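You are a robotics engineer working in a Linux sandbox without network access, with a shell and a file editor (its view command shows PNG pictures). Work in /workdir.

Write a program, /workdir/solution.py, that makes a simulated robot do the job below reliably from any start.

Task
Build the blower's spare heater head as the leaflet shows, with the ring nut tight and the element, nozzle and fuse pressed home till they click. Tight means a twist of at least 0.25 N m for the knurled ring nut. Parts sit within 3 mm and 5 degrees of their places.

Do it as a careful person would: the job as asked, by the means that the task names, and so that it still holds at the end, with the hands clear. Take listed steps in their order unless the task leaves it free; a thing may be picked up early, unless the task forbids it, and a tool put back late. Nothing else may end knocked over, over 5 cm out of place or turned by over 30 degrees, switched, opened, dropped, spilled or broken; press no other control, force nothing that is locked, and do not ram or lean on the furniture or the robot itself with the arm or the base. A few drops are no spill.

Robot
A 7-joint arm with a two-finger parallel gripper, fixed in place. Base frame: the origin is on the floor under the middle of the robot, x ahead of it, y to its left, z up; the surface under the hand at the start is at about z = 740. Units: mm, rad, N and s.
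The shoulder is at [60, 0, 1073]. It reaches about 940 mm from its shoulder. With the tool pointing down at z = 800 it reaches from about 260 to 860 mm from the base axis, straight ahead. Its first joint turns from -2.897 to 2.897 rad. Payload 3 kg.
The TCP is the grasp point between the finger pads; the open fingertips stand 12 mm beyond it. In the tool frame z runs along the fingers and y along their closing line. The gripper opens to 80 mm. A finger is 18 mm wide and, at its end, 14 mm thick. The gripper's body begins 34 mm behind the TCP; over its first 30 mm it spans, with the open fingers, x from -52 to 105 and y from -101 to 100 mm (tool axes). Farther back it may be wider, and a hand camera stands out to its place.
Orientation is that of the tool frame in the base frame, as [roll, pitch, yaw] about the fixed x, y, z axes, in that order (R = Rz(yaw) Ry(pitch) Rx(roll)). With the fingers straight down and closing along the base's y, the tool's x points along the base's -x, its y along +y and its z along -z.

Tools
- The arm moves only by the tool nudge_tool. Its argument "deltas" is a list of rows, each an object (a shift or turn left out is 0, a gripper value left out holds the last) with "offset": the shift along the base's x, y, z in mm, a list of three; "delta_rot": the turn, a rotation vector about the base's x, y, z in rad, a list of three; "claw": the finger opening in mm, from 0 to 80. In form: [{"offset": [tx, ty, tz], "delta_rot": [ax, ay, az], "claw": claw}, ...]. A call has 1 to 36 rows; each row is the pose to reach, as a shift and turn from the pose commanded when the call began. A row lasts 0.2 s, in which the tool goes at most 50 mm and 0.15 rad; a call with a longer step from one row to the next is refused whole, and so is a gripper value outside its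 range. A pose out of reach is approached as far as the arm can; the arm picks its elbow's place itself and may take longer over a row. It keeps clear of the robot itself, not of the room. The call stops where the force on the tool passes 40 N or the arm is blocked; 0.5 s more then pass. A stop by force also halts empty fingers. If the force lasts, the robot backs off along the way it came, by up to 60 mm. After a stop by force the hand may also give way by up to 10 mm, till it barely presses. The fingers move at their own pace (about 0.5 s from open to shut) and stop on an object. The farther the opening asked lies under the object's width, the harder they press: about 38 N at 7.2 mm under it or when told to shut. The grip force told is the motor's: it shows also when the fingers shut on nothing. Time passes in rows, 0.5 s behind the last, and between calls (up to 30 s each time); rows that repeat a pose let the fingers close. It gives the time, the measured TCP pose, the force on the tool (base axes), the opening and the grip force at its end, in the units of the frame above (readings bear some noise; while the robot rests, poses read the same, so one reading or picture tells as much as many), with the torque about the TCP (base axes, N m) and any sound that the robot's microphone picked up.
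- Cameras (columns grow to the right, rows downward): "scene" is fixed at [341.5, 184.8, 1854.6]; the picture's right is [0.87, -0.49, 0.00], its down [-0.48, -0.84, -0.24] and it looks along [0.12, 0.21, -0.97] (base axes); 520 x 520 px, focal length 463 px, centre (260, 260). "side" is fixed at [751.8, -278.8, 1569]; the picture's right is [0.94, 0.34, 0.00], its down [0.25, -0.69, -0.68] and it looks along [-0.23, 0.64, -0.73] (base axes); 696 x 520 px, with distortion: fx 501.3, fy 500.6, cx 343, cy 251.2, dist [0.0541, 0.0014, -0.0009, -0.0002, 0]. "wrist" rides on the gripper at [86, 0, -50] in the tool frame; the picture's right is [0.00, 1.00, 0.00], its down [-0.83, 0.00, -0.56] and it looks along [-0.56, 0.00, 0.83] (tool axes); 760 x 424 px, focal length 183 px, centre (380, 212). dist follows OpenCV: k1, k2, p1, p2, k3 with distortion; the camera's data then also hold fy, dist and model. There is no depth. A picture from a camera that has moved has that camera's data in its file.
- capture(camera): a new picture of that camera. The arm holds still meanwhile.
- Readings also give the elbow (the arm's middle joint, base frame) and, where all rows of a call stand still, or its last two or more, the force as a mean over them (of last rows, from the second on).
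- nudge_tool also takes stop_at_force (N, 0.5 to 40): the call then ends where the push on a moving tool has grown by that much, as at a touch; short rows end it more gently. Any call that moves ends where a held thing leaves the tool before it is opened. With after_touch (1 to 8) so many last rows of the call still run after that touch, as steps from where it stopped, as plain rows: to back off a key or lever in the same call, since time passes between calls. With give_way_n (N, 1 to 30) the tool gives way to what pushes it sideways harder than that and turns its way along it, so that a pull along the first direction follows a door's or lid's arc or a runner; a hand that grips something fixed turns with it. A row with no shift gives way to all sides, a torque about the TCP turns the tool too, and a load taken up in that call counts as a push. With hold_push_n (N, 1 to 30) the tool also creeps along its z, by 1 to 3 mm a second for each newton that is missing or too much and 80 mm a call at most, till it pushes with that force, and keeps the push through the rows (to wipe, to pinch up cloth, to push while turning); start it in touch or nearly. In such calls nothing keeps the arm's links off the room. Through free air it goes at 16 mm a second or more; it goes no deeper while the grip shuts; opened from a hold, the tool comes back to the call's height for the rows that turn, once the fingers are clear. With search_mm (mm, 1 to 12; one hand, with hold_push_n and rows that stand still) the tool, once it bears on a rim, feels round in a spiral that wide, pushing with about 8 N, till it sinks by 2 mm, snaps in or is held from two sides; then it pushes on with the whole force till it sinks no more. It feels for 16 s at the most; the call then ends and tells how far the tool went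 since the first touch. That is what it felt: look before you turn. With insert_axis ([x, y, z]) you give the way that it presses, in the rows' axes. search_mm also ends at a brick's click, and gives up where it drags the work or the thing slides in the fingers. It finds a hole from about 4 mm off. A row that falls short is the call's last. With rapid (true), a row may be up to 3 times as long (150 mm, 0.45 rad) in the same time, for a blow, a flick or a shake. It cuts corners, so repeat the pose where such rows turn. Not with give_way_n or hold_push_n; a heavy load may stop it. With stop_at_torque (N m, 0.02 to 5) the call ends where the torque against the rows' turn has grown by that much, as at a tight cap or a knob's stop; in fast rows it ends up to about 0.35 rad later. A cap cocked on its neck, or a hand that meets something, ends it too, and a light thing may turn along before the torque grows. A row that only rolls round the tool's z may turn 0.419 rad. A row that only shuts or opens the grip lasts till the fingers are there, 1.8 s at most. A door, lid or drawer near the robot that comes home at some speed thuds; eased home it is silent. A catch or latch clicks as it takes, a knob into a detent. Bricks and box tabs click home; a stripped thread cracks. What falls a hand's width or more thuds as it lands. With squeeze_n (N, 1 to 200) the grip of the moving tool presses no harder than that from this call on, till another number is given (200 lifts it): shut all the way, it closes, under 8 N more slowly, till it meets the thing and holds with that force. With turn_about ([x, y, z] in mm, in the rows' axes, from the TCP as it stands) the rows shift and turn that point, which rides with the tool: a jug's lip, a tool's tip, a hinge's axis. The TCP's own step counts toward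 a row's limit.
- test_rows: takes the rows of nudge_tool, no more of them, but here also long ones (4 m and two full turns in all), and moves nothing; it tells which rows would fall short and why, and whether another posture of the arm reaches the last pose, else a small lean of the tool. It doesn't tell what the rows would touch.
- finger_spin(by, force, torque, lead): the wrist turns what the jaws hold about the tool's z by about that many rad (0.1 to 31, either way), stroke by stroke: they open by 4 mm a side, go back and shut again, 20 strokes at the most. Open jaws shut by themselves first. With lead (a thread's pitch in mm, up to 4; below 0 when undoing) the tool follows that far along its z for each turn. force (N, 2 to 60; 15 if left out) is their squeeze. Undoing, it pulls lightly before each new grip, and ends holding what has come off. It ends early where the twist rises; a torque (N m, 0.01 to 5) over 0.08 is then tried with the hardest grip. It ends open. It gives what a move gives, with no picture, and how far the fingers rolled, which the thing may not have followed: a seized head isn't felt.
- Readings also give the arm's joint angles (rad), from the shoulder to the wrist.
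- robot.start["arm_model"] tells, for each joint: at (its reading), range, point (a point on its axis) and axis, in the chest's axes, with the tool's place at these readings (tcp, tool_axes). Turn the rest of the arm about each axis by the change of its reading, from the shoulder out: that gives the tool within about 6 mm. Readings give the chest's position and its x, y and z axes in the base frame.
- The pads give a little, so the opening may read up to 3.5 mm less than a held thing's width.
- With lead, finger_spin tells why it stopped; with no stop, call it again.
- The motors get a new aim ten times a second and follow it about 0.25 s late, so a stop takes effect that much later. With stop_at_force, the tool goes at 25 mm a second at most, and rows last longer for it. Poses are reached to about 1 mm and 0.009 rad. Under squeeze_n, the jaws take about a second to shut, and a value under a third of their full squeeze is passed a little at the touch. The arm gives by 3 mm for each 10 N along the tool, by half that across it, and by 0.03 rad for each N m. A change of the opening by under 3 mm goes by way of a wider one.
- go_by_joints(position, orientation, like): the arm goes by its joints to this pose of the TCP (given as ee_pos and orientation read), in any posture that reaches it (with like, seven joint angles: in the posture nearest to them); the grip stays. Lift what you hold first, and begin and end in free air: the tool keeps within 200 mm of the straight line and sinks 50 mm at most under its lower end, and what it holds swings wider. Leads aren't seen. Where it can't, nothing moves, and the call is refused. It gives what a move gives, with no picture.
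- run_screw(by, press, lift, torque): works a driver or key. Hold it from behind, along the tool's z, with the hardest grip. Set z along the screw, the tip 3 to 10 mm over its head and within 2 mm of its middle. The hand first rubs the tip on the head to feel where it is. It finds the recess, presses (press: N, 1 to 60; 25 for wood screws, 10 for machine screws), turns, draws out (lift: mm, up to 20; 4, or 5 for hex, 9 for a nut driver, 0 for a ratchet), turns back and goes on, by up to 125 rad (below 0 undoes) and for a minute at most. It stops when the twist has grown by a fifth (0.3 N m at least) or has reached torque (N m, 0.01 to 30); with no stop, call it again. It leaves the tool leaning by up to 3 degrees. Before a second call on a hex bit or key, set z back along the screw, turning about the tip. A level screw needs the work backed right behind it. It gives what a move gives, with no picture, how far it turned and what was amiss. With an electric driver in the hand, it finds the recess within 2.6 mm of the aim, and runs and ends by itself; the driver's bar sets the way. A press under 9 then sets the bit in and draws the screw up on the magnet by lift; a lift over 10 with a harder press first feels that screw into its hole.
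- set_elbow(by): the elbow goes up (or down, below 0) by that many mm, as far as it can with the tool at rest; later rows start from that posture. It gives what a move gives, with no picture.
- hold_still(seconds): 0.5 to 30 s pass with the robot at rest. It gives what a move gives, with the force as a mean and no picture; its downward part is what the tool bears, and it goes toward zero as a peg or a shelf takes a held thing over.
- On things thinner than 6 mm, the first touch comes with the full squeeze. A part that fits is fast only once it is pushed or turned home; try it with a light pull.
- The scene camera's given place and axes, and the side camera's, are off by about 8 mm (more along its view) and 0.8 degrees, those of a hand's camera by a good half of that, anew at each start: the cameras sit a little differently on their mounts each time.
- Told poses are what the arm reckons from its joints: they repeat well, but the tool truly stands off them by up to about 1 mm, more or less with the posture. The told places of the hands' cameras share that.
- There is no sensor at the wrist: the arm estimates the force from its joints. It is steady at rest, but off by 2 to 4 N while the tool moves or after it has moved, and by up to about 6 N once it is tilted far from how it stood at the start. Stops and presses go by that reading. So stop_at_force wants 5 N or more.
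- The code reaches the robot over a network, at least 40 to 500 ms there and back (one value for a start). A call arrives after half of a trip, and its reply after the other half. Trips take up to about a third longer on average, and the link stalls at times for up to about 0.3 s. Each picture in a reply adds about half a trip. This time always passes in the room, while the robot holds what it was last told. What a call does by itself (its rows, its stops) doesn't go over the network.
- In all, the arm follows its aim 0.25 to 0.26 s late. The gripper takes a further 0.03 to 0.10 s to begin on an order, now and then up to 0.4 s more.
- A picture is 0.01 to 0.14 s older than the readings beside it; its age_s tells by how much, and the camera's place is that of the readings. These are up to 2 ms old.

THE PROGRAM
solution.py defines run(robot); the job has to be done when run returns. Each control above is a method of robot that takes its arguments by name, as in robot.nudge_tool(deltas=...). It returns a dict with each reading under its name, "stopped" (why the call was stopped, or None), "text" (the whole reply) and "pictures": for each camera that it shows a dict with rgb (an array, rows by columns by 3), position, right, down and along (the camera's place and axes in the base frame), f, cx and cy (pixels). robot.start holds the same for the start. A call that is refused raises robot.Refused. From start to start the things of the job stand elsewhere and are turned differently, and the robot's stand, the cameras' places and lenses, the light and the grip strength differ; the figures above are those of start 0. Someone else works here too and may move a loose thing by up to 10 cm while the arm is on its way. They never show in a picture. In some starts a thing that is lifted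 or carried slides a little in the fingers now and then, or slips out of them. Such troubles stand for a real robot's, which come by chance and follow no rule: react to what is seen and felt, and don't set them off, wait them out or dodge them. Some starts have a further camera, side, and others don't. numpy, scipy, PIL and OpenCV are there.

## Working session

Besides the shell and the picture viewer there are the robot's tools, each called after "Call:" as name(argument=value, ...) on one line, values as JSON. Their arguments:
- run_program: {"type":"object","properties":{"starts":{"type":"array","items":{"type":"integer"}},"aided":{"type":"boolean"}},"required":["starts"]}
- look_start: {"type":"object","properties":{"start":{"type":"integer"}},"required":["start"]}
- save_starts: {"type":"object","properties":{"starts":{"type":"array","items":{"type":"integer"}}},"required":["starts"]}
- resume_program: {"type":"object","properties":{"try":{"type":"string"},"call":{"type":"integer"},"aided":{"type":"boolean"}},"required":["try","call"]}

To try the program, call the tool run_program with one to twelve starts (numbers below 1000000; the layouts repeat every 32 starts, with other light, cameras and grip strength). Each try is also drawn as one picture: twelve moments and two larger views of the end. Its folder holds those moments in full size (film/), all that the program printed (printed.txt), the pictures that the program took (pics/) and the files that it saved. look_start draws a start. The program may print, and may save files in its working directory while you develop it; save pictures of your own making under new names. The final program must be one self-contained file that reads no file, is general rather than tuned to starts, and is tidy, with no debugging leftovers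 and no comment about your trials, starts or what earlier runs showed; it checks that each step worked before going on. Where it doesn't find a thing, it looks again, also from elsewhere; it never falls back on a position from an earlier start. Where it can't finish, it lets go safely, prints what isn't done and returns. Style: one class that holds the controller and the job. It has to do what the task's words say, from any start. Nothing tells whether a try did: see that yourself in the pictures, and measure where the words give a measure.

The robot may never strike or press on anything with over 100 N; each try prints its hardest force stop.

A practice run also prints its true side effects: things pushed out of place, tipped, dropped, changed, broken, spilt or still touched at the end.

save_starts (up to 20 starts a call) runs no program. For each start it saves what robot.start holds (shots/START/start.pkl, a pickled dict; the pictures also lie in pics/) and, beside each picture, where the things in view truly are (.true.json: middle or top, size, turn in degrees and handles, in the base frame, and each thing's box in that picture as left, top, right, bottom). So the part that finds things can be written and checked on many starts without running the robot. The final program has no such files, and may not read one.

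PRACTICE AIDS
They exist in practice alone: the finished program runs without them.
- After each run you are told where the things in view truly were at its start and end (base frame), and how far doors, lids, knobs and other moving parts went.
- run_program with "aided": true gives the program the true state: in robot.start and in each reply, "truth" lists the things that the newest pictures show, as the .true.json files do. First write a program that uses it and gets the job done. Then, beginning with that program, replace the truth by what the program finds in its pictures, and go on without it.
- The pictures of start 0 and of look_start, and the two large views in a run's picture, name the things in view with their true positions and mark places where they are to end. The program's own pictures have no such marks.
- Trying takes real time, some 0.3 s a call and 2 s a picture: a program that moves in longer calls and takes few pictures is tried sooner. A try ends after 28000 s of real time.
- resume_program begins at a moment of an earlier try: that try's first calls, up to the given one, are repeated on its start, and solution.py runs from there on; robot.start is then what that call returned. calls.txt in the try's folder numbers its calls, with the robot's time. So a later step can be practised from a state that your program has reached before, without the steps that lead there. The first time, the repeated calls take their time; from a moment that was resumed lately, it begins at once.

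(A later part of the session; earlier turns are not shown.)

```bash
cd /workdir && cat src/g_look.py src/h_job.py
```

```text
    # ---- knowing where things are

    def fit(self, name, frame, views, spread, pivot=None):
        return fit_outline(SHAPES[name], frame, views, np.array(spread, float), self.solids([name]), pivot)

    def fit_freely(self, name, frame, views, slack=3.0):
        """Fits a loose thing; one that turns out to stand straight is fitted again as such."""
        if name not in FITTINGS:
            return self.fit(name, frame, views, [slack, slack, 0.5, 1e-4, 1e-4, 0.01 * slack])
        thing = SHAPES[name]
        found = self.fit(name, frame, views, [slack] * 3 + [slack * np.clip(1.2 / thing.length, 0.02, 0.07)] * 3)
        if tilt_of(found.frame) < 0.09:
            straight = pose(found.frame.p + thing.length / 2 * (found.frame.R[:, 2] - UP), rot_z(yaw_of(frame)))
            found = self.fit(name, straight, views, [1, 1, 1, 0.001, 0.001, 1e-5])
        sunk = TABLE_Z - found.frame.p[2] - (thing.skin @ found.frame.R[2]).min()
        found.support *= np.clip(1.2 - sunk / 12, 0.5, 1)
        return found

    def guesses(self, name, frame):
        """Poses near the given one that a thing may have instead: higher, lower, turned, tipped, end for end."""
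        def about(point, turn, lift=0.0):
            return pose(point + rot(turn) @ (frame.p - point) + lift * UP, rot(turn) @ frame.R)

        if name not in FITTINGS:
            return [about(frame.p + frame.R @ TOWER, turn * UP) for turn in (-0.13, -0.06, 0.06, 0.13)]
        length, fallen = SHAPES[name].length, name in self.last_seen
        middle, level = frame.p + frame.R[:, 2] * length / 2, unit(np.cross(UP, frame.R[:, 2]))
        highest = FITTINGS[name].mouth - FITTINGS[name].seat.p[2] if self.on_stack(name, frame) else 0
        found = [lifted(frame, z) for z in (-7, *np.arange(7, highest + 8, 7))]
        if length < 60:
            found += [about(middle, turn) for turn in ring(0.35, 0, 6)]
            found += [pose(frame.p + by, frame.R) for by in ring(9, 0, 5)]
        if abs(frame.R[2, 2]) < 0.8:
            found += [about(middle, yaw * UP) for yaw in (-0.25, 0.25)]
            found += [about(middle, pitch * level, lift + abs(pitch) * length / 2)
                      for pitch, lift in grid((-0.5, -0.25, 0.25, 0.5), (-8, 6))]
            found += [about(middle + by * frame.R[:, 2], np.pi * unit(np.cross(level, frame.R[:, 2]))) for by in (-3, 3)]
        elif fallen and length > 60:
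            found += [about(frame.p, turn) for turn in ring(0.2, 0, 6)]
        if abs(frame.R[2, 2]) > 0.3:
            found.append(pose(middle - length / 2 * UP, rot_z(yaw_of(frame))))
        return found

    def fit_thoroughly(self, name, frame, views):
        """Fits a loose thing from many first guesses, and again from the best of them while that helps."""
        best = self.fit_freely(name, frame, views)
        for _ in range(3):
            before = best
            best = max([best] + [self.fit_freely(name, guess, views) for guess in self.guesses(name, frame)],
                       key=lambda found: found.support)
            frame = best.frame
            if best.support < before.support + 0.03:
                break
        if name in self.last_seen and name in ("nut", "guard", "nozzle", "fuse") and abs(frame.R[2, 2]) > 0.8:
            flipped = self.fit_freely(name, upended(name, frame), views)
            if flipped.support > best.support + 0.02 * frame.R[2, 2]:
                best = flipped
        return best

    def put(self, name, frame):
        """Notes a thing's pose; what is fitted goes along with the housing."""
        if name == "housing" and name in self.things:
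            motion = compose(frame, inverse(self.things[name]))
            self.things.update({part: compose(motion, self.things[part]) for part in self.fitted})
        self.things[name] = frame

    def middle(self, name):
        frame = self.things[name]
        return frame.p + frame.R @ SHAPES[name].core.mean(0)

    def scan(self, views, points, lost=()):
        """Checks the known things against the views and looks on the grid for those that are missing."""
        def nearest(frame):
            return sorted(views, key=lambda view: np.linalg.norm(view.o - frame.p))[:6]

        missing = []
        for name in SHAPES:
            if name == self.held or name in self.fitted:
                continue
            if name in lost or name not in self.things:
                missing.append(name)
            elif name != "leaflet" and np.linalg.norm(points - self.things[name].p, axis=2).min() < 40:
                found = self.fit_freely(name, self.things[name], nearest(self.things[name]), 1.5)
                if found.count > len(SHAPES[name].edges) and found.support < SEEN:
                    missing.append(name)
        layer = make_layers(views, points)
        while missing:
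            name, stack = missing[0], self.fitted * (missing[0] == "housing")
            solids = [Record(**{**vars(s), "half": s.half + 4 * (other == "leaflet")})
                      for other in self.things if other not in missing + stack
                      for s in placed(self.things[other], SHAPES[other].solids)]
            options = propose(SHAPES[name], layer, points, (0, 9) if name in FITTINGS else (0,), solids,
                              6 if name in FITTINGS else 3)
            if name == "element" and "element board" in self.things:
                stand = compose(self.things["element board"], ELEMENT_STAND)
                options = [(1.3, stand)] + [option for option in options if np.linalg.norm(option[1].p - stand.p) > 15]
            if name in self.things and name != "housing":
                self.last_seen[name] = self.things.pop(name).p
            best, merit = None, 0.15
            for score, frame in options:
                found = self.fit_freely(name, frame, nearest(frame))
                if found.support > SEEN and min(score, 1.3) * found.support > merit:
                    best, merit = found.frame, min(score, 1.3) * found.support
            if best is not None:
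                self.put(name, self.fit_thoroughly(name, best, nearest(best)).frame)
            missing.pop(0)

    def survey(self):
        """Looks over the whole table, sets the hand camera right and finds the things."""
        views = self.survey_views(80.0)
        if len(views) < 4:
            raise Trouble("the table can't be looked over")
        self.mount = calibrate(views, self.mount, self.table_points(1.5))
        for view in views:
            view.free = hand_mask(view, self.mount, self.width)
        self.table = find_table(views, self.table.p, yaw_of(self.table) + np.radians(np.arange(-2, 2.1, 0.5)), 30, 4.0)
        self.scan(views, self.table_points(3.0))
        for name in SHAPES:
            if name not in self.things and "board" not in name:
                self.search(name)

    def search(self, name):
        """Looks for a thing round its last place, then over the whole table."""
        spot = self.middle(name) if name in self.things else self.last_seen.get(name)
        for attempt in range(0 if spot is not None else 1, 3):
            if attempt == 0:
                spot = at_height(spot, TABLE_Z)
                views = [self.look_at(spot, 290, self.bearing(spot) + twist, 0.3) for twist in (-0.9, 0.9, 2.7)]
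                points = plan_points(spot, yaw_of(self.table), 210, 3.0)
            else:
                views, points = self.survey_views(shift=60.0 * (attempt - 1)), self.table_points(3.0)
            views = [view for view in views if view is not None]
            before = self.things.get(name)
            if len(views) > 1:
                self.scan(views, points, lost=[name])
            if name in self.things and self.things[name] is not before:
                return
        raise Trouble(f"the {name} can't be found")

    def inspect(self, name):
        """Measures a thing from close by and from two sides, searching for it if it isn't there."""
        for _ in range(4):
            if name in self.things:
                spot = self.middle(name)
                twists = sorted((-0.1, 2.0), key=lambda t: abs(t - to_polar(self.arm, self.aim.p, self.aim.R)[5]))
                height = 175 if name == "housing" else 105 + 0.45 * SHAPES[name].length
                views = [self.look_at(spot, height, self.bearing(spot) + twist, 0.5) for twist in twists]
                views = [view for view in views if view is not None]
                found = views and self.fit_thoroughly(name, self.things[name], views)
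                if found and found.least > SEEN:
                    self.put(name, found.frame)
                    return views
            self.search(name)
        raise Trouble(f"the {name} can't be made out")

    def find_pins(self, views):
        """Sees at which end a lying element has its pins and how they are turned; False if they can't be seen."""
        rolls, views = np.arange(60) * np.pi / 60, list(views)
        for _ in range(2):
            frame, found = self.things["element"], []
            views.append(self.look_at(frame.p, 90, np.arctan2(frame.R[1, 2], frame.R[0, 2]), 0.7))
            views = [view for view in views if view is not None]
            for end in frame, self.fit_freely("element", upended("element", frame), views).frame:
                pins = end.p + PINS @ (end.R @ rot_z(rolls)).swapaxes(1, 2)
                solids = self.solids(["element"]) + placed(end, SHAPES["element"].inner[1:])
                shown = np.array([~hidden(solids, view.o, pins.reshape(-1, 3), 0).reshape(pins.shape[:2]) for view in views])
                votes = np.array([sample(colour_map(view, "brass"), project(view, pins)) for view in views])
                score = ndimage.gaussian_filter1d((votes * shown).sum((0, 2)) / (shown.sum((0, 2)) + 5), 2, mode="wrap")
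                found.append((score.max(), score.max() - score.min(), turned(end, rolls[score.argmax()])))
            _, contrast, best = max(found, key=lambda other: other[0])
            self.things["element"] = best if contrast > 0.1 else upended("element", frame)
            if contrast > 0.1 and best.R[:, 2] @ frame.R[:, 2] > 0:
                return True
        return False

    # ---- choosing grips

    def seat(self, name, height=None):
        """The pose of a part on the housing, at its final height unless another is given."""
        place = FITTINGS[name].seat.p
        return compose(self.things["housing"], pose(place if height is None else at_height(place, height)))

    def resting(self, name):
        """Where a part comes to rest when it is put on: the nut stops at the start of its thread."""
        return self.seat(name, NUT_REST if name == "nut" else None)

    def on_stack(self, name, frame):
        """Whether a part with that pose is in line with its place on the housing."""
        return "housing" in self.things and np.linalg.norm((frame.p - self.seat(name).p)[:2]) < 9

    @staticmethod
    def turns(name):
        """The turns about its axis at which a part fits: the element's two pins allow only two."""
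        return np.array([0, np.pi]) if name == "element" else TURNS

    def awkwardness(self, tools, lifts, opening, skip=(), close=()):
        """A cost for working at each tool pose and straight above it; infinite where it can't be done.

        The things named in `close` are measured well, so the hand may come nearer to them, as to the ground.
        """
        p, R = np.array([tool.p for tool in tools]), np.array([tool.R for tool in tools])
        solids = self.obstacles([*skip, *close])
        ground = [s for s in solids if s.p[2] + s.half[2] < TABLE_Z + 11 and s.R[2, 2] > 0.99]
        rest = [s for s in solids if not any(s is g for g in ground)]
        near = [solid for name in close for solid in placed(self.things[name], SHAPES[name].solids)]
        points = p[:, None] + hand_points(opening) @ R.swapaxes(1, 2)
        room = np.minimum(20 * clearance(ground, points), 10 * clearance(near, points))
        for lift in np.linspace(0, lifts[-1], 2 + int(lifts[-1] // 20)):
            room = np.minimum(room, np.minimum(clearance(rest, points + lift * UP), 10 * clearance(near, points + lift * UP)))
        cost, slack, fit = np.full(len(p), np.inf), np.ones(len(p)), np.flatnonzero(room > 2.5)
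        if len(fit):
            q = None
            for lift in lifts:
                q, play = postures(self.arm, p[fit], R[fit]) if q is None else settle_arm(
                    self.arm, q, p[fit] + lift * UP, R[fit], 7)
                slack[fit] = np.minimum(slack[fit], play)
                room[fit] = np.minimum(room[fit], clearance(solids + near, arm_spheres(self.arm, q), self.arm.radii) - 3)
            twist = to_polar(self.arm, p, R)[:, 5]
            cost = np.maximum(16 - room, 0) ** 2 / 30 + 40 * np.maximum(0.3 - slack, 0) ** 2 + 0.1 * np.abs(twist - 0.9)
            cost[(room <= 2.5) | (slack < 0.04)] = np.inf
        return cost

    def placings(self, name, grip, turns):
        """Tool poses that put a part, so gripped, on the housing at each turn about its axis, and their costs."""
        fitting = FITTINGS[name]
        low = self.seat(name, self.release_height(name, grip))
        tools = [compose(turned(low, turn), inverse(grip)) for turn in turns]
        rise = self.seat(name, fitting.mouth + 25).p[2] - low.p[2]
        return tools, self.awkwardness(tools, (0, rise), fitting.width + 9, close=["housing"] + self.fitted)

    def release_height(self, name, grip):
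        """The height at which the hand lets go: the nut slides the last of its way down the guard."""
        if name != "nut":
            return FITTINGS[name].release
        heights = np.arange(NUT_REST, 197.0)
        hand = (hand_points(FITTINGS[name].width) - grip.p) @ grip.R
        room = clearance(placed(pose(76 * UP), SHAPES["guard"].solids), hand + heights[:, None, None] * UP)
        return heights[min(np.flatnonzero(room < 4).max(initial=0) + 1, len(heights) - 1)]

    def plan_grasp(self, name):
        """The tool pose at which to take the part so that it can also be fitted, or None."""
        best, least = None, np.inf
        for rank, hand in enumerate(FITTINGS[name].hands):
            for frame in self.readings(name) if 0.25 * rank < least else ():
                turns = TURNS + roll_of(frame)
                tools = [compose(turned(frame, turn), hand) for turn in turns]
                cost = self.awkwardness(tools, (0, 60), self.approach_opening(name), skip=[name]) + 0.25 * rank
                if cost.min() < least:
                    fitting = self.placings(name, inverse(hand), turns)[1]
                    cost += np.minimum(fitting, np.roll(fitting, 12)) if name == "element" else fitting.min()
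                    if cost.min() < least:
                        best, least = Record(frame=frame, tool=tools[cost.argmin()], cost=cost.min()), cost.min()
        return best

    def readings(self, name):
        """The poses that describe a part as it lies: the sleeve and the disc are the same either way up."""
        frame = self.things[name]
        return [frame, upended(name, frame)] if name in ("sleeve", "disc") and tilt_of(frame) > 0.8 else [frame]

    def plan_handling(self, name):
        """Any good way to take a part that can't be fitted straight away, so as to set it down better; or None."""
        frame, opening, thing = self.things[name], self.approach_opening(name), SHAPES[name]
        (_, low), (_, high) = thing.waist
        heights = np.linspace(low, high, 3 + int((high - low) // 16))[1:-1]
        options = []
        for lean, height, back in grid(np.radians([0, 20, 35, 50, 70, 90, 110, 130, 155, 180]), heights, (0, 4, 7, 9.7)):
            for R in tool_axes(0.0, lean), tool_axes(0.0, -lean):
                hand = pose(height * UP - back * R[:, 2], R)
                if clearance(thing.solids, (hand.p + hand_points(opening) @ R.T)[None])[0] > 2.5:
                    strain = 0.25 * back + abs(height - thing.length / 2) / 25
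                    tools = [compose(turned(frame, turn), hand) for turn in TURNS + roll_of(frame)]
                    options += [(tool, strain, hand) for tool in tools if tool.R[2, 2] < -0.5 and abs(tool.R[2, 1]) < 0.5]
        cost = self.awkwardness([tool for tool, _, _ in options], (0, 60), opening, skip=[name])
        cost += [strain for _, strain, _ in options]
        best, least, tried = None, np.inf, []
        for k in np.argsort(cost):
            tool, _, hand = options[k]
            if cost[k] < least and len(tried) < 16 and not any(hand is other for other in tried):
                tried.append(hand)
                total = cost[k] + self.plan_rest(name, inverse(hand)).cost
                if total < least:
                    best, least = Record(frame=frame, tool=tool, cost=total), total
        return best

    def plan_rest(self, name, grip):
        """The tool pose that sets a part, so gripped, down on a free spot; upright if that can be done."""
        points = self.table_points(25.0)[6:-6, 6:-6].reshape(-1, 3)
        merit = (clearance(self.solids([name]), points[:, None] + 5 * UP, cap=130.0)
                 - 0.3 * np.abs(np.linalg.norm((points - self.arm.shoulder)[:, :2], axis=1) - 540))
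        skin, hand = SHAPES[name].skin @ grip.R.T + grip.p, hand_points(self.approach_opening(name))
        tools, penalties = [], []
        for _ in range(3):
            spot = points[merit.argmax()]
            for (tip, penalty), side in itertools.product(RESTS[name == "element":], TURNS):
                R = tool_axes(side, lean_of(grip) + tip)
                fall = max((skin @ R[2]).min() - (hand @ R[2]).min() + 1, 0)
                if R[2, 2] < 0.2 and fall < 12:
                    tools.append(pose(spot - at_height(skin.mean(0) @ R.T, (skin @ R[2]).min() - fall), R))
                    penalties.append(penalty + 1.5 * fall + (130 - merit.max()) / 25)
            merit[np.linalg.norm(points - spot, axis=1) < 110] = -1000
        if not tools:
            return Record(cost=np.inf)
        cost = self.awkwardness(tools, (0, 60), self.approach_opening(name), skip=[name]) + penalties
        return Record(tool=tools[cost.argmin()], cost=cost.min())

    def plan_shove(self, name):
        """Where to set the shut fingers and which way to push, so as to get a part out of a tight spot; or None."""
        frame, middle, best, least = self.things[name], self.middle(name), None, np.inf
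        own, others = placed(frame, SHAPES[name].solids), self.solids([name])
        hands = np.array([tool_axes(side, lean) for side, lean in grid(TURNS[::2], (0, 0.45, -0.45))])
        for way in heading(TURNS[::2]):
            room = clearance(others, (middle + 75 * way + 25 * UP)[None, None], cap=120.0)[0]
            if self.in_the_way(name, 60 * way) or not self.on_table(middle + 75 * way, 90):
                continue
            for target, sink in itertools.product(frame.p + SHAPES[name].core[:2] @ frame.R.T, (5, -2, -7)):
                behind = target - np.arange(0, 100, 2.0)[:, None] * way
                tip = behind[np.argmax(clearance(own, behind[:, None]) > 20)] - sink * UP
                cost = np.full(len(hands), (120 - room) / 20 + (5 - sink) / 8)
                tools = [pose(tip - 12 * R[:, 2] + 9 * abs(R[2, 0]) * UP, R) for R in hands]
                for run, lifts, skip in ((0, (0, 60), ()), (40, (0,), [name]), (80, (0, 60), [name])):
                    open_ = np.flatnonzero(cost < least)
                    if len(open_):
                        cost[open_] += self.awkwardness([pose(tools[k].p + run * way, tools[k].R) for k in open_],
                                                        lifts, 0.0, skip) / 3
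                if cost.min() < least:
                    best, least = Record(tool=tools[cost.argmin()], by=80 * way), cost.min()
        return best

    @staticmethod
    def approach_opening(name):
        return FITTINGS[name].width + 13.0

    def nut_hold(self, hold, side):
        return compose(pose(self.seat("nut").p, rot_z(side)), hold)

    def plan_strokes(self):
        """How to hold the nut and between which sides of the tower the hand can turn it, or None."""
        sides = self.bearing(self.seat("nut").p) + np.linspace(0.5, 2 * np.pi - 0.5, 76)
        best, merit = None, -np.inf
        for rank, hold in enumerate(NUT_HOLDS):
            tools = [self.nut_hold(hold, side) for side in sides]
            cost = self.awkwardness([lifted(tool, -1) for tool in tools], (0, 65, 130), 78.0, skip=["nut"],
                                    close=["housing", "guard"])
            q, _ = postures(self.arm, np.array([tool.p for tool in tools]), np.array([tool.R for tool in tools]))
            smooth = np.abs(np.diff(q, axis=0)).max(1) < 0.3
            for low, count in itertools.product(range(len(sides)), range(2, 22)):
                if low + count < len(sides) and smooth[low:low + count].all():
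                    value = np.log(count) - 0.45 * cost[low:low + count + 1].max() - 0.15 * rank
                    if value > merit:
                        best, merit = Record(hold=hold, first=sides[low + count], last=sides[low]), value
        return best

    def workability(self, frame):
        """A cost for turning the nut and fitting the fuse if the housing stood at about that pose."""
        trial = copy.copy(self)
        trial.things = {name: place for name, place in self.things.items() if name not in FITTINGS}
        trial.things["housing"], trial.fitted = frame, ["guard", "nut", "nozzle"]
        trial.things["guard"] = trial.seat("guard")
        plan = trial.plan_strokes()
        cost = 20.0 if plan is None else 1 / (plan.first - plan.last)
        trial.things.update({name: trial.seat(name) for name in trial.fitted})
        for turn in (0.1, -0.25):
            trial.put("housing", turned(pose(frame.p + 25 * heading(self.bearing(frame.p)), frame.R), turn))
            cost += min(10.0, *(trial.placings("fuse", inverse(hand), TURNS)[1].min() for hand in FITTINGS["fuse"].hands[:6]))
        return cost

    def in_the_way(self, name, by):
        """The things that another would push against if it slid that far along the table."""
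        frame = self.things[name]
        swept = frame.p + SHAPES[name].skin @ frame.R.T + np.linspace(0, 1, 8)[:, None, None] * by
        rooms = {other: clearance(placed(place, SHAPES[other].solids), swept) for other, place in self.things.items()}
        return [other for other, room in rooms.items() if other != name and room[1:].min() < min(10, room[0] - 0.5)]

    def plan_housing(self):
        """Where to slide the housing so that the hand can work all round it, or None if it will do as it stands."""
        frame, best = self.things["housing"], None
        least = self.workability(frame) - 1
        for way, aside in grid((50, 100, 150), (0, -0.5, 0.5, -1, 1)):
            by = -way * heading(self.bearing(frame.p) + aside)
            blocking = self.in_the_way("housing", by)
            if least > 2 and all(name in FITTINGS and name != "element" for name in blocking) and (
                    self.on_table(frame.p + by, 130)):
                cost = self.workability(pose(frame.p + by, frame.R)) + len(blocking)
                if cost < least:
                    best, least = frame.p + by, cost
        return best
```

```bash
cd /workdir && cat src/i_work.py src/z_run.py
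```

```text
    # ---- taking parts and setting them down

    def confirm(self, name, view, slack=1.0):
        """Measures a thing again in one view; False if it isn't where it was, None if the view can't tell."""
        found = self.fit(name, self.things[name], [view], [slack, slack, 0.1, 1e-4, 1e-4, 0.004 * (name == "housing")])
        if found.count < (35 if name == "housing" else 20):
            return None
        if found.support > SEEN:
            self.put(name, found.frame)
        return bool(found.support > SEEN)

    def confirm_stack(self, top, view):
        """Measures the housing and a part on it again in one view; False unless that bears their place out."""
        seen = [self.confirm("housing", view, 1.5)]
        if top != "housing":
            seen.append(self.confirm(top, view, 0.4 if seen[0] else 1.5))
        if seen == [None, True]:
            self.follow_part(top)
        return True in seen and False not in seen

    def follow_part(self, name):
        """Shifts the housing to where a part on it has just been measured."""
        measured, base = self.things[name], self.things["housing"]
        self.put("housing", pose(base.p + (measured.p - self.seat(name).p) * [1, 1, 0], base.R))
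        self.things[name] = measured

    def height_of(self, name, views):
        """The height of a fitted part's foot on the housing, or None if the views don't show it."""
        found = max((self.fit(name, lifted(self.seat(name), by), views, [0.5, 0.5, 2, 1e-4, 1e-4, 1e-4]) for by in (0, 5)),
                    key=lambda other: other.support)
        return found.frame.p[2] - self.things["housing"].p[2] if found.support > SEEN else None

    def take(self, name, grasp):
        """Grips a part and lifts it, unless it has moved or is missed."""
        hand, opening = compose(inverse(grasp.frame), grasp.tool), self.approach_opening(name)
        self.things[name] = grasp.frame
        rise = 60.0
        if self.on_stack(name, grasp.frame):
            rise = max(rise, self.seat(name, FITTINGS[name].mouth + 25).p[2] - grasp.frame.p[2])
        if not self.travel(lifted(grasp.tool, rise), opening) or self.confirm(name, self.glance()) is False:
            return
        tool = compose(self.things[name], hand)
        self.line(lifted(tool, rise))
        if self.line(tool, 5.0, stop_at_force=7):
            self.set_fingers(0.0, squeeze_n=200)
        if not self.holds(name):
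            self.set_fingers(opening)
            self.shift(rise * UP, 10.0)
            return
        grip = compose(inverse(self.tool), self.things[name])
        axis = unit(grip.R[:, 2] * [1, 0, 1])
        self.held, self.grip = name, pose(grip.p * [1, 0, 1], rot(swing(grip.R[:, 2], axis)) @ grip.R)
        self.grip_view = None
        del self.things[name]
        self.shift(rise * UP, 6.0)
        self.keeps_hold(self.glance())

    def shove(self, name):
        """Pushes a part along the table to a freer spot; False if there is no way to."""
        plan = self.plan_shove(name)
        if plan and self.travel(lifted(plan.tool, 60), 0.0) and self.confirm(name, self.glance()) is not False:
            if self.line(plan.tool, 5.0, stop_at_force=5):
                self.shift(plan.by, 4.0, stop_at_force=6)
                self.last_seen[name] = self.things.pop(name).p + 0.8 * plan.by
                self.shift(-0.05 * plan.by)
            self.shift(60 * UP, 10.0)
        return plan is not None

    def relocate(self, name):
        """Takes a part any way that the hand can and sets it down on a free spot; False if there is no way to."""
        grasp = self.plan_handling(name)
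        if grasp:
            self.take(name, grasp)
            if self.held:
                self.set_down()
        return grasp is not None

    def pick_up(self, name, views, tries):
        """Takes a part so that it can be fitted, or else brings it to where that is easier."""
        if tries % 3 == 2 and not self.on_stack(name, self.things[name]) and self.shove(name):
            return
        known = name != "element" or tilt_of(self.things[name]) < 0.6 or self.find_pins(views)
        grasp = known and self.plan_grasp(name)
        if grasp:
            self.take(name, grasp)
        elif not (self.relocate(name) or self.shove(name)):
            raise Trouble(f"the hand can't get at the {name}")

    def keeps_hold(self, view):
        """Measures how the held part sits in the fingers, or notes that it is gone."""
        if self.width > 5:
            self.measure_grip(view)
            return True
        self.note_loss()
        return False

    def note_loss(self):
        """The part has left the fingers: it is to be looked for below them."""
        name, frame, self.held = self.held, compose(self.tool, self.grip), None
        self.last_seen[name] = frame.p
        if self.on_stack(name, frame):
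            self.things[name] = self.resting(name)
        self.set_fingers(self.approach_opening(name))

    def let_go(self, rise):
        """Opens the fingers and rises clear of the part."""
        name = self.held
        self.shift(max(self.tool.p[2] - self.aim.p[2] - 0.5, 0) * UP, free=False)
        self.things[name], self.held = compose(self.tool, self.grip), None
        self.set_fingers(FITTINGS[name].width + 9)
        self.shift(rise * UP, 12.0)

    def set_down(self):
        """Puts the held part down on a free spot."""
        for _ in range(3):
            rest = self.plan_rest(self.held, self.grip)
            if not np.isfinite(rest.cost):
                break
            arrived = self.travel(lifted(rest.tool, 45))
            if not self.keeps_hold(self.glance()):
                return
            if arrived:
                lowest = (np.vstack([self.load(), hand_points(self.width)]) @ self.tool.R[2]).min() + self.tool.p[2]
                self.shift((TABLE_Z + 6 - lowest) * UP, 5.0, stop_at_force=6, free=False)
                self.shift(-8 * UP, 1.0, stop_at_force=5, free=False)
                return self.let_go(60.0)
        raise Trouble(f"the {self.held} can't be set down")

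    # ---- putting parts on

    def foot(self):
        """Where the held part's foot is, from its place on the housing."""
        return compose(self.tool, self.grip).p - self.seat(self.held, 0).p

    def line_up(self):
        """Brings the held part over its place and measures both; gives the part's pose there, or None."""
        name, fitting = self.held, FITTINGS[self.held]
        turns, inspected = self.turns(name), False
        for _ in range(5):
            tools, cost = self.placings(name, self.grip, turns)
            cost += 0.25 * np.array([np.linalg.norm(rot_vector(tool.R @ self.aim.R.T)) for tool in tools])
            if not np.isfinite(cost.min()):
                return None
            turn = turns[cost.argmin()]
            arrived = self.travel(compose(turned(self.seat(name, fitting.mouth + 32), turn), inverse(self.grip)))
            view = self.glance()
            if not self.keeps_hold(view):
                return None
            if arrived and (self.confirm_stack(fitting.on, view) or inspected):
                part = turned(self.seat(name, 0), turn)
                if fitting.on != "housing":
                    part.p = at_height(self.things[fitting.on].p, part.p[2])
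                if gap(compose(self.tool, self.grip), lifted(part, fitting.mouth + 32)) < 12:
                    return part
            else:
                self.inspect("housing")
                inspected = True
        return None

    def sink(self, height, step, axis=None):
        """Lowers the held part's foot to that height, steering it toward the point `axis`; False if it catches."""
        by = (height - self.foot()[2]) * UP
        if axis is not None:
            off = (axis - compose(self.tool, self.grip).p)[:2]
            by[:2] = unit(off) * max(0.7 * np.linalg.norm(off) - 0.12, 0)
        return self.shift(by, step, stop_at_force=5, free=False) and self.foot()[2] < height + 1.2

    def feed(self, part):
        """Feeds the held part down as far as a firm grip takes it, feeling round where it catches; False if it sticks."""
        name, fitting, snaps = self.held, FITTINGS[self.held], self.snaps
        end = fitting.firm or self.release_height(name, self.grip)
        self.line(compose(lifted(part, fitting.mouth + 14), inverse(self.grip)), 5.0, stop_at_force=8)
        pecks, peck = iter(PIN_PECKS if name == "element" else PECKS), np.zeros(3)
        while self.foot()[2] > end + 1.2 and self.holds(name) and not (fitting.click and self.snaps > snaps):
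            if not self.sink(max(self.foot()[2] - 4, end), 1.0, part.p + peck):
                before, peck = peck, next(pecks, None)
                if peck is None:
                    return False
                now, change = compose(self.aim, self.grip), peck - before
                now = pose(now.p + at_height(change, self.tool.p[2] - self.aim.p[2] + 2), now.R @ rot_z(change[2]))
                self.line(compose(now, inverse(self.grip)), 2.0)
        return self.holds(name)

    def press(self, force, way):
        """Pushes down in small steps, no harder than `force` and no farther than `way`; True if something clicks."""
        snaps, end = self.snaps, self.tool.p[2] - way
        while self.snaps == snaps and self.tool.p[2] - self.aim.p[2] < force / 2.5 and self.tool.p[2] > end:
            self.shift(-UP, free=False)
        self.shift(-UP, free=False)
        return self.snaps > snaps

    def insert(self):
        """Puts the held part on the housing; True if it is seen to have gone home."""
        name, fitting, snaps = self.held, FITTINGS[self.held], self.snaps
        part = self.line_up()
        if part is None:
            return False
        done = self.feed(part)
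        if done and fitting.click:
            done = self.snaps > snaps or self.press(fitting.click, self.foot()[2] - fitting.seat.p[2] + 4)
        elif done and fitting.release < fitting.firm:
            self.set_fingers(0.0, squeeze_n=2)
            if self.sink(fitting.firm - 20, 1.5):
                self.sink(fitting.release, 3.0)
        rise = fitting.mouth + 25 - self.foot()[2]
        if not done:
            if not self.holds(name):
                self.note_loss()
            self.shift(rise * UP, 4.0, free=False)
            return False
        self.let_go(rise)
        self.things[name] = self.resting(name)
        view = self.glance()
        self.confirm("housing", view)
        return bool(self.confirm(name, view, 0.6))

    def clicks_missing(self, *more):
        return sum(FITTINGS[name].click > 0 for name in [*self.fitted, *more]) - self.snaps + self.pops

    def is_home(self, name):
        """Whether a part, as last measured, lies in its place."""
        off, fitting = self.things[name].p - self.resting(name).p, FITTINGS[name]
        return (np.hypot(*off[:2]) < 3 and abs(off[2]) < 2.5 and tilt_of(self.things[name]) < 0.08
                and not (fitting.click and self.clicks_missing(name) > 0))

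    def poke(self, name):
        """Presses a fitted part home again with a fingertip."""
        top, options = self.seat(name).p + SHAPES[name].length * UP, []
        for lean, opening, tip in (((0.7, 0.0, (-9, 0, 12)), (-0.6, 0.0, (9, 0, 12))) if name == "fuse" else
                                   ((0.0, 60.0, (0, 39.5, 12)),)):
            options += [pose(top - R @ tip, R) for R in (tool_axes(side, lean) for side in TURNS)]
        inside = ["guard"] * (name == "element")
        cost = self.awkwardness([lifted(tool, 4) for tool in options], (0, 45), opening, skip=inside,
                                close=[part for part in ["housing", *self.fitted] if part not in inside])
        if np.isfinite(cost.min()):
            hand = compose(inverse(self.things["housing"]), options[cost.argmin()])
            if self.travel(lifted(options[cost.argmin()], 45), opening) and self.confirm("housing", self.glance()):
                self.line(lifted(compose(self.things["housing"], hand), 5), 3.0, stop_at_force=5)
                self.press(FITTINGS[name].click, 9.0)
                self.shift(45 * UP, 5.0)

    def secure(self):
        """Presses home again whatever was heard to come loose."""
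        within_reach = [name for name in self.fitted if FITTINGS[name].click and (name != "element" or "nozzle" not in self.fitted)]
        for name in within_reach[::-1] * 2:
            if self.clicks_missing() > 0:
                self.poke(name)
        if self.clicks_missing() > 0:
            raise Trouble("a part has come loose and can't be pressed home again")

    def fit_part(self, name):
        """Takes a part and puts it on, gripping it anew or finding it again as often as that needs."""
        tries = failures = 0
        for _ in range(24):
            if self.held is None:
                views = self.inspect(name)
                if self.is_home(name):
                    break
                self.pick_up(name, views, tries)
                tries, failures = tries + 1, 0
            elif not np.isfinite(self.placings(name, self.grip, self.turns(name))[1].min()) or (
                    failures >= 2 and np.isfinite(self.plan_rest(name, self.grip).cost)):
                self.set_down()
            elif self.insert():
                break
            else:
                tries, failures = 0, failures + 1
        else:
            raise Trouble(f"the {name} can't be put on")
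        self.things[name] = self.resting(name)
        self.fitted.append(name)
        self.secure()

    # ---- the ring nut

    def nut_hand(self, plan, side):
        """The hand's pose at that side of a stroke, which follows the thread."""
        return lifted(self.nut_hold(plan.hold, side), (side - plan.last) / np.pi)

    def turn_hand(self, plan, start, end, step=0.12, **options):
        sides = np.linspace(start, end, 2 + int(abs(end - start) / step))[1:]
        return self.send([self.nut_hand(plan, side) for side in [*sides, end]], **options)

    def stroke(self, plan):
        """One turn of the nut with a light grip, which slips before it can drag the housing."""
        self.set_fingers(0.0, squeeze_n=12)
        done = self.holds("nut") and self.turn_hand(plan, plan.first, plan.last, free=False)
        self.set_fingers(76.0)
        return done and self.turn_hand(plan, plan.last, plan.first, 0.14)

    def wrench(self, plan):
        """A short twist with a hard grip, bearing down on the housing; gives the most torque that the nut took.

        The torque shows in how far the arm lags behind its aim.
        """
        self.set_fingers(0.0, squeeze_n=200)
        height, start, side, torques = self.aim.p[2] - 2.5, self.tool, plan.first, []
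        self.shift(-2.5 * UP, free=False)
        for side in np.arange(plan.first - 0.03, max(plan.first - 0.13, plan.last - 0.01), -0.03):
            goal = self.nut_hold(plan.hold, side)
            self.line(pose(at_height(goal.p, height), goal.R), free=False)
            torques.append((plan.first - side + rot_vector(self.tool.R @ start.R.T)[2] - 0.006) / 0.03)
            if not 0.15 < torques[-1] < 0.6:
                break
        self.shift(2.5 * UP, free=False)
        self.set_fingers(76.0)
        self.turn_hand(plan, side, plan.first)
        return max(torques)

    def reach_nut(self, plan):
        """Brings the open fingers down round the nut; False if the housing isn't where it was."""
        if not self.travel(lifted(self.nut_hand(plan, plan.first), 130), 76.0):
            return False
        for height in (12, 0):
            if not (self.confirm_stack("guard", self.glance())
                    and self.line(lifted(self.nut_hand(plan, plan.first), height), 5.0, stop_at_force=8)):
                return False
        return True

    def run_down(self, plan):
        """Turns the nut down its thread till it takes a firm twist; False if it doesn't."""
        left = np.pi * (self.things["nut"].p[2] - self.seat("nut").p[2])
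        while left > -10 and self.stroke(plan):
            left -= plan.first - plan.last
            if left < 1 and self.wrench(plan) > 0.4:
                return True
        return False

    def tighten(self):
        """Screws the nut down, and makes sure by feel and by its height that it is tight."""
        for _ in range(4):
            plan = self.plan_strokes()
            if plan is None:
                raise Trouble("the hand can't get at the ring nut")
            firm = self.reach_nut(plan) and self.run_down(plan)
            self.shift(max(self.seat("nut").p[2] + 150 - self.aim.p[2], 0) * UP, 12.0)
            self.confirm("guard", self.glance(), 3.0)
            self.follow_part("guard")
            height = self.height_of("nut", self.inspect("housing"))
            self.things["nut"] = self.seat("nut", height or NUT_REST)
            self.secure()
            if firm and height and height < FITTINGS["nut"].seat.p[2] + 1.5:
                return
        raise Trouble("the ring nut can't be tightened")

    # ---- the job

    def slide_housing(self, goal):
        """Slides the bare housing along the table to that place by its neck."""
        frame = self.things["housing"]
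        hands = [pose(TOWER + 70 * UP, tool_axes(side)) for side in TURNS]
        cost = sum(self.awkwardness([compose(pose(p, frame.R), hand) for hand in hands], (0, 60), 64.0, skip=["housing"])
                   for p in np.linspace(frame.p, goal, 3))
        hand = hands[cost.argmin()]
        if not (np.isfinite(cost.min()) and self.travel(lifted(compose(frame, hand), 60), 64.0)
                and self.confirm("housing", self.glance(), 1.5)):
            return
        if self.line(compose(self.things["housing"], hand), 5.0, stop_at_force=7):
            self.set_fingers(0.0, squeeze_n=200)
            self.shift(at_height(goal - self.things["housing"].p, 0), 5.0, free=False)
            self.set_fingers(64.0)
            self.put("housing", compose(self.tool, inverse(hand)))
        self.shift(60 * UP, 10.0)

    def arrange_housing(self):
        """Draws the housing nearer if the hand couldn't work at it where it stands."""
        for _ in range(3):
            goal = self.plan_housing()
            if goal is None:
                return
            for name in self.in_the_way("housing", goal - self.things["housing"].p):
                self.inspect(name)
                self.relocate(name)
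            self.slide_housing(goal)
            self.inspect("housing")

    def check(self):
        """A last look, which also takes the hand clear."""
        views = self.inspect("housing")
        for name in ("nut", "nozzle", "fuse"):
            height = self.height_of(name, views)
            if height and abs(height - FITTINGS[name].seat.p[2]) > 3:
                raise Trouble(f"the {name} isn't in its place")
        self.secure()

    def build(self):
        self.first_look()
        self.survey()
        self.arrange_housing()
        for name in FITTINGS:
            self.fit_part(name)
            self.done.append(name)
            if name == "nut":
                self.tighten()
                self.done.append("tightening")
        self.check()
        self.done.append("last check")

    def withdraw(self):
        """Sets down what is held, opens the hand and takes it up out of the way."""
        with contextlib.suppress(Trouble, self.robot.Refused):
            if self.held is not None:
                self.set_down()
            self.set_fingers(max(self.opening, self.width))
            self.travel(lifted(self.aim, np.clip(1050 - self.aim.p[2], 0, 150)))

    def work(self):
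        try:
            self.build()
            print("The heater head is built.")
        except (Trouble, self.robot.Refused) as trouble:
            self.withdraw()
            left = [step for step in (*FITTINGS, "tightening", "last check") if step not in self.done]
            print(f"Stopped because {trouble}. Not done: {', '.join(left)}.")


def run(robot):
    HeaterHead(robot).work()
```

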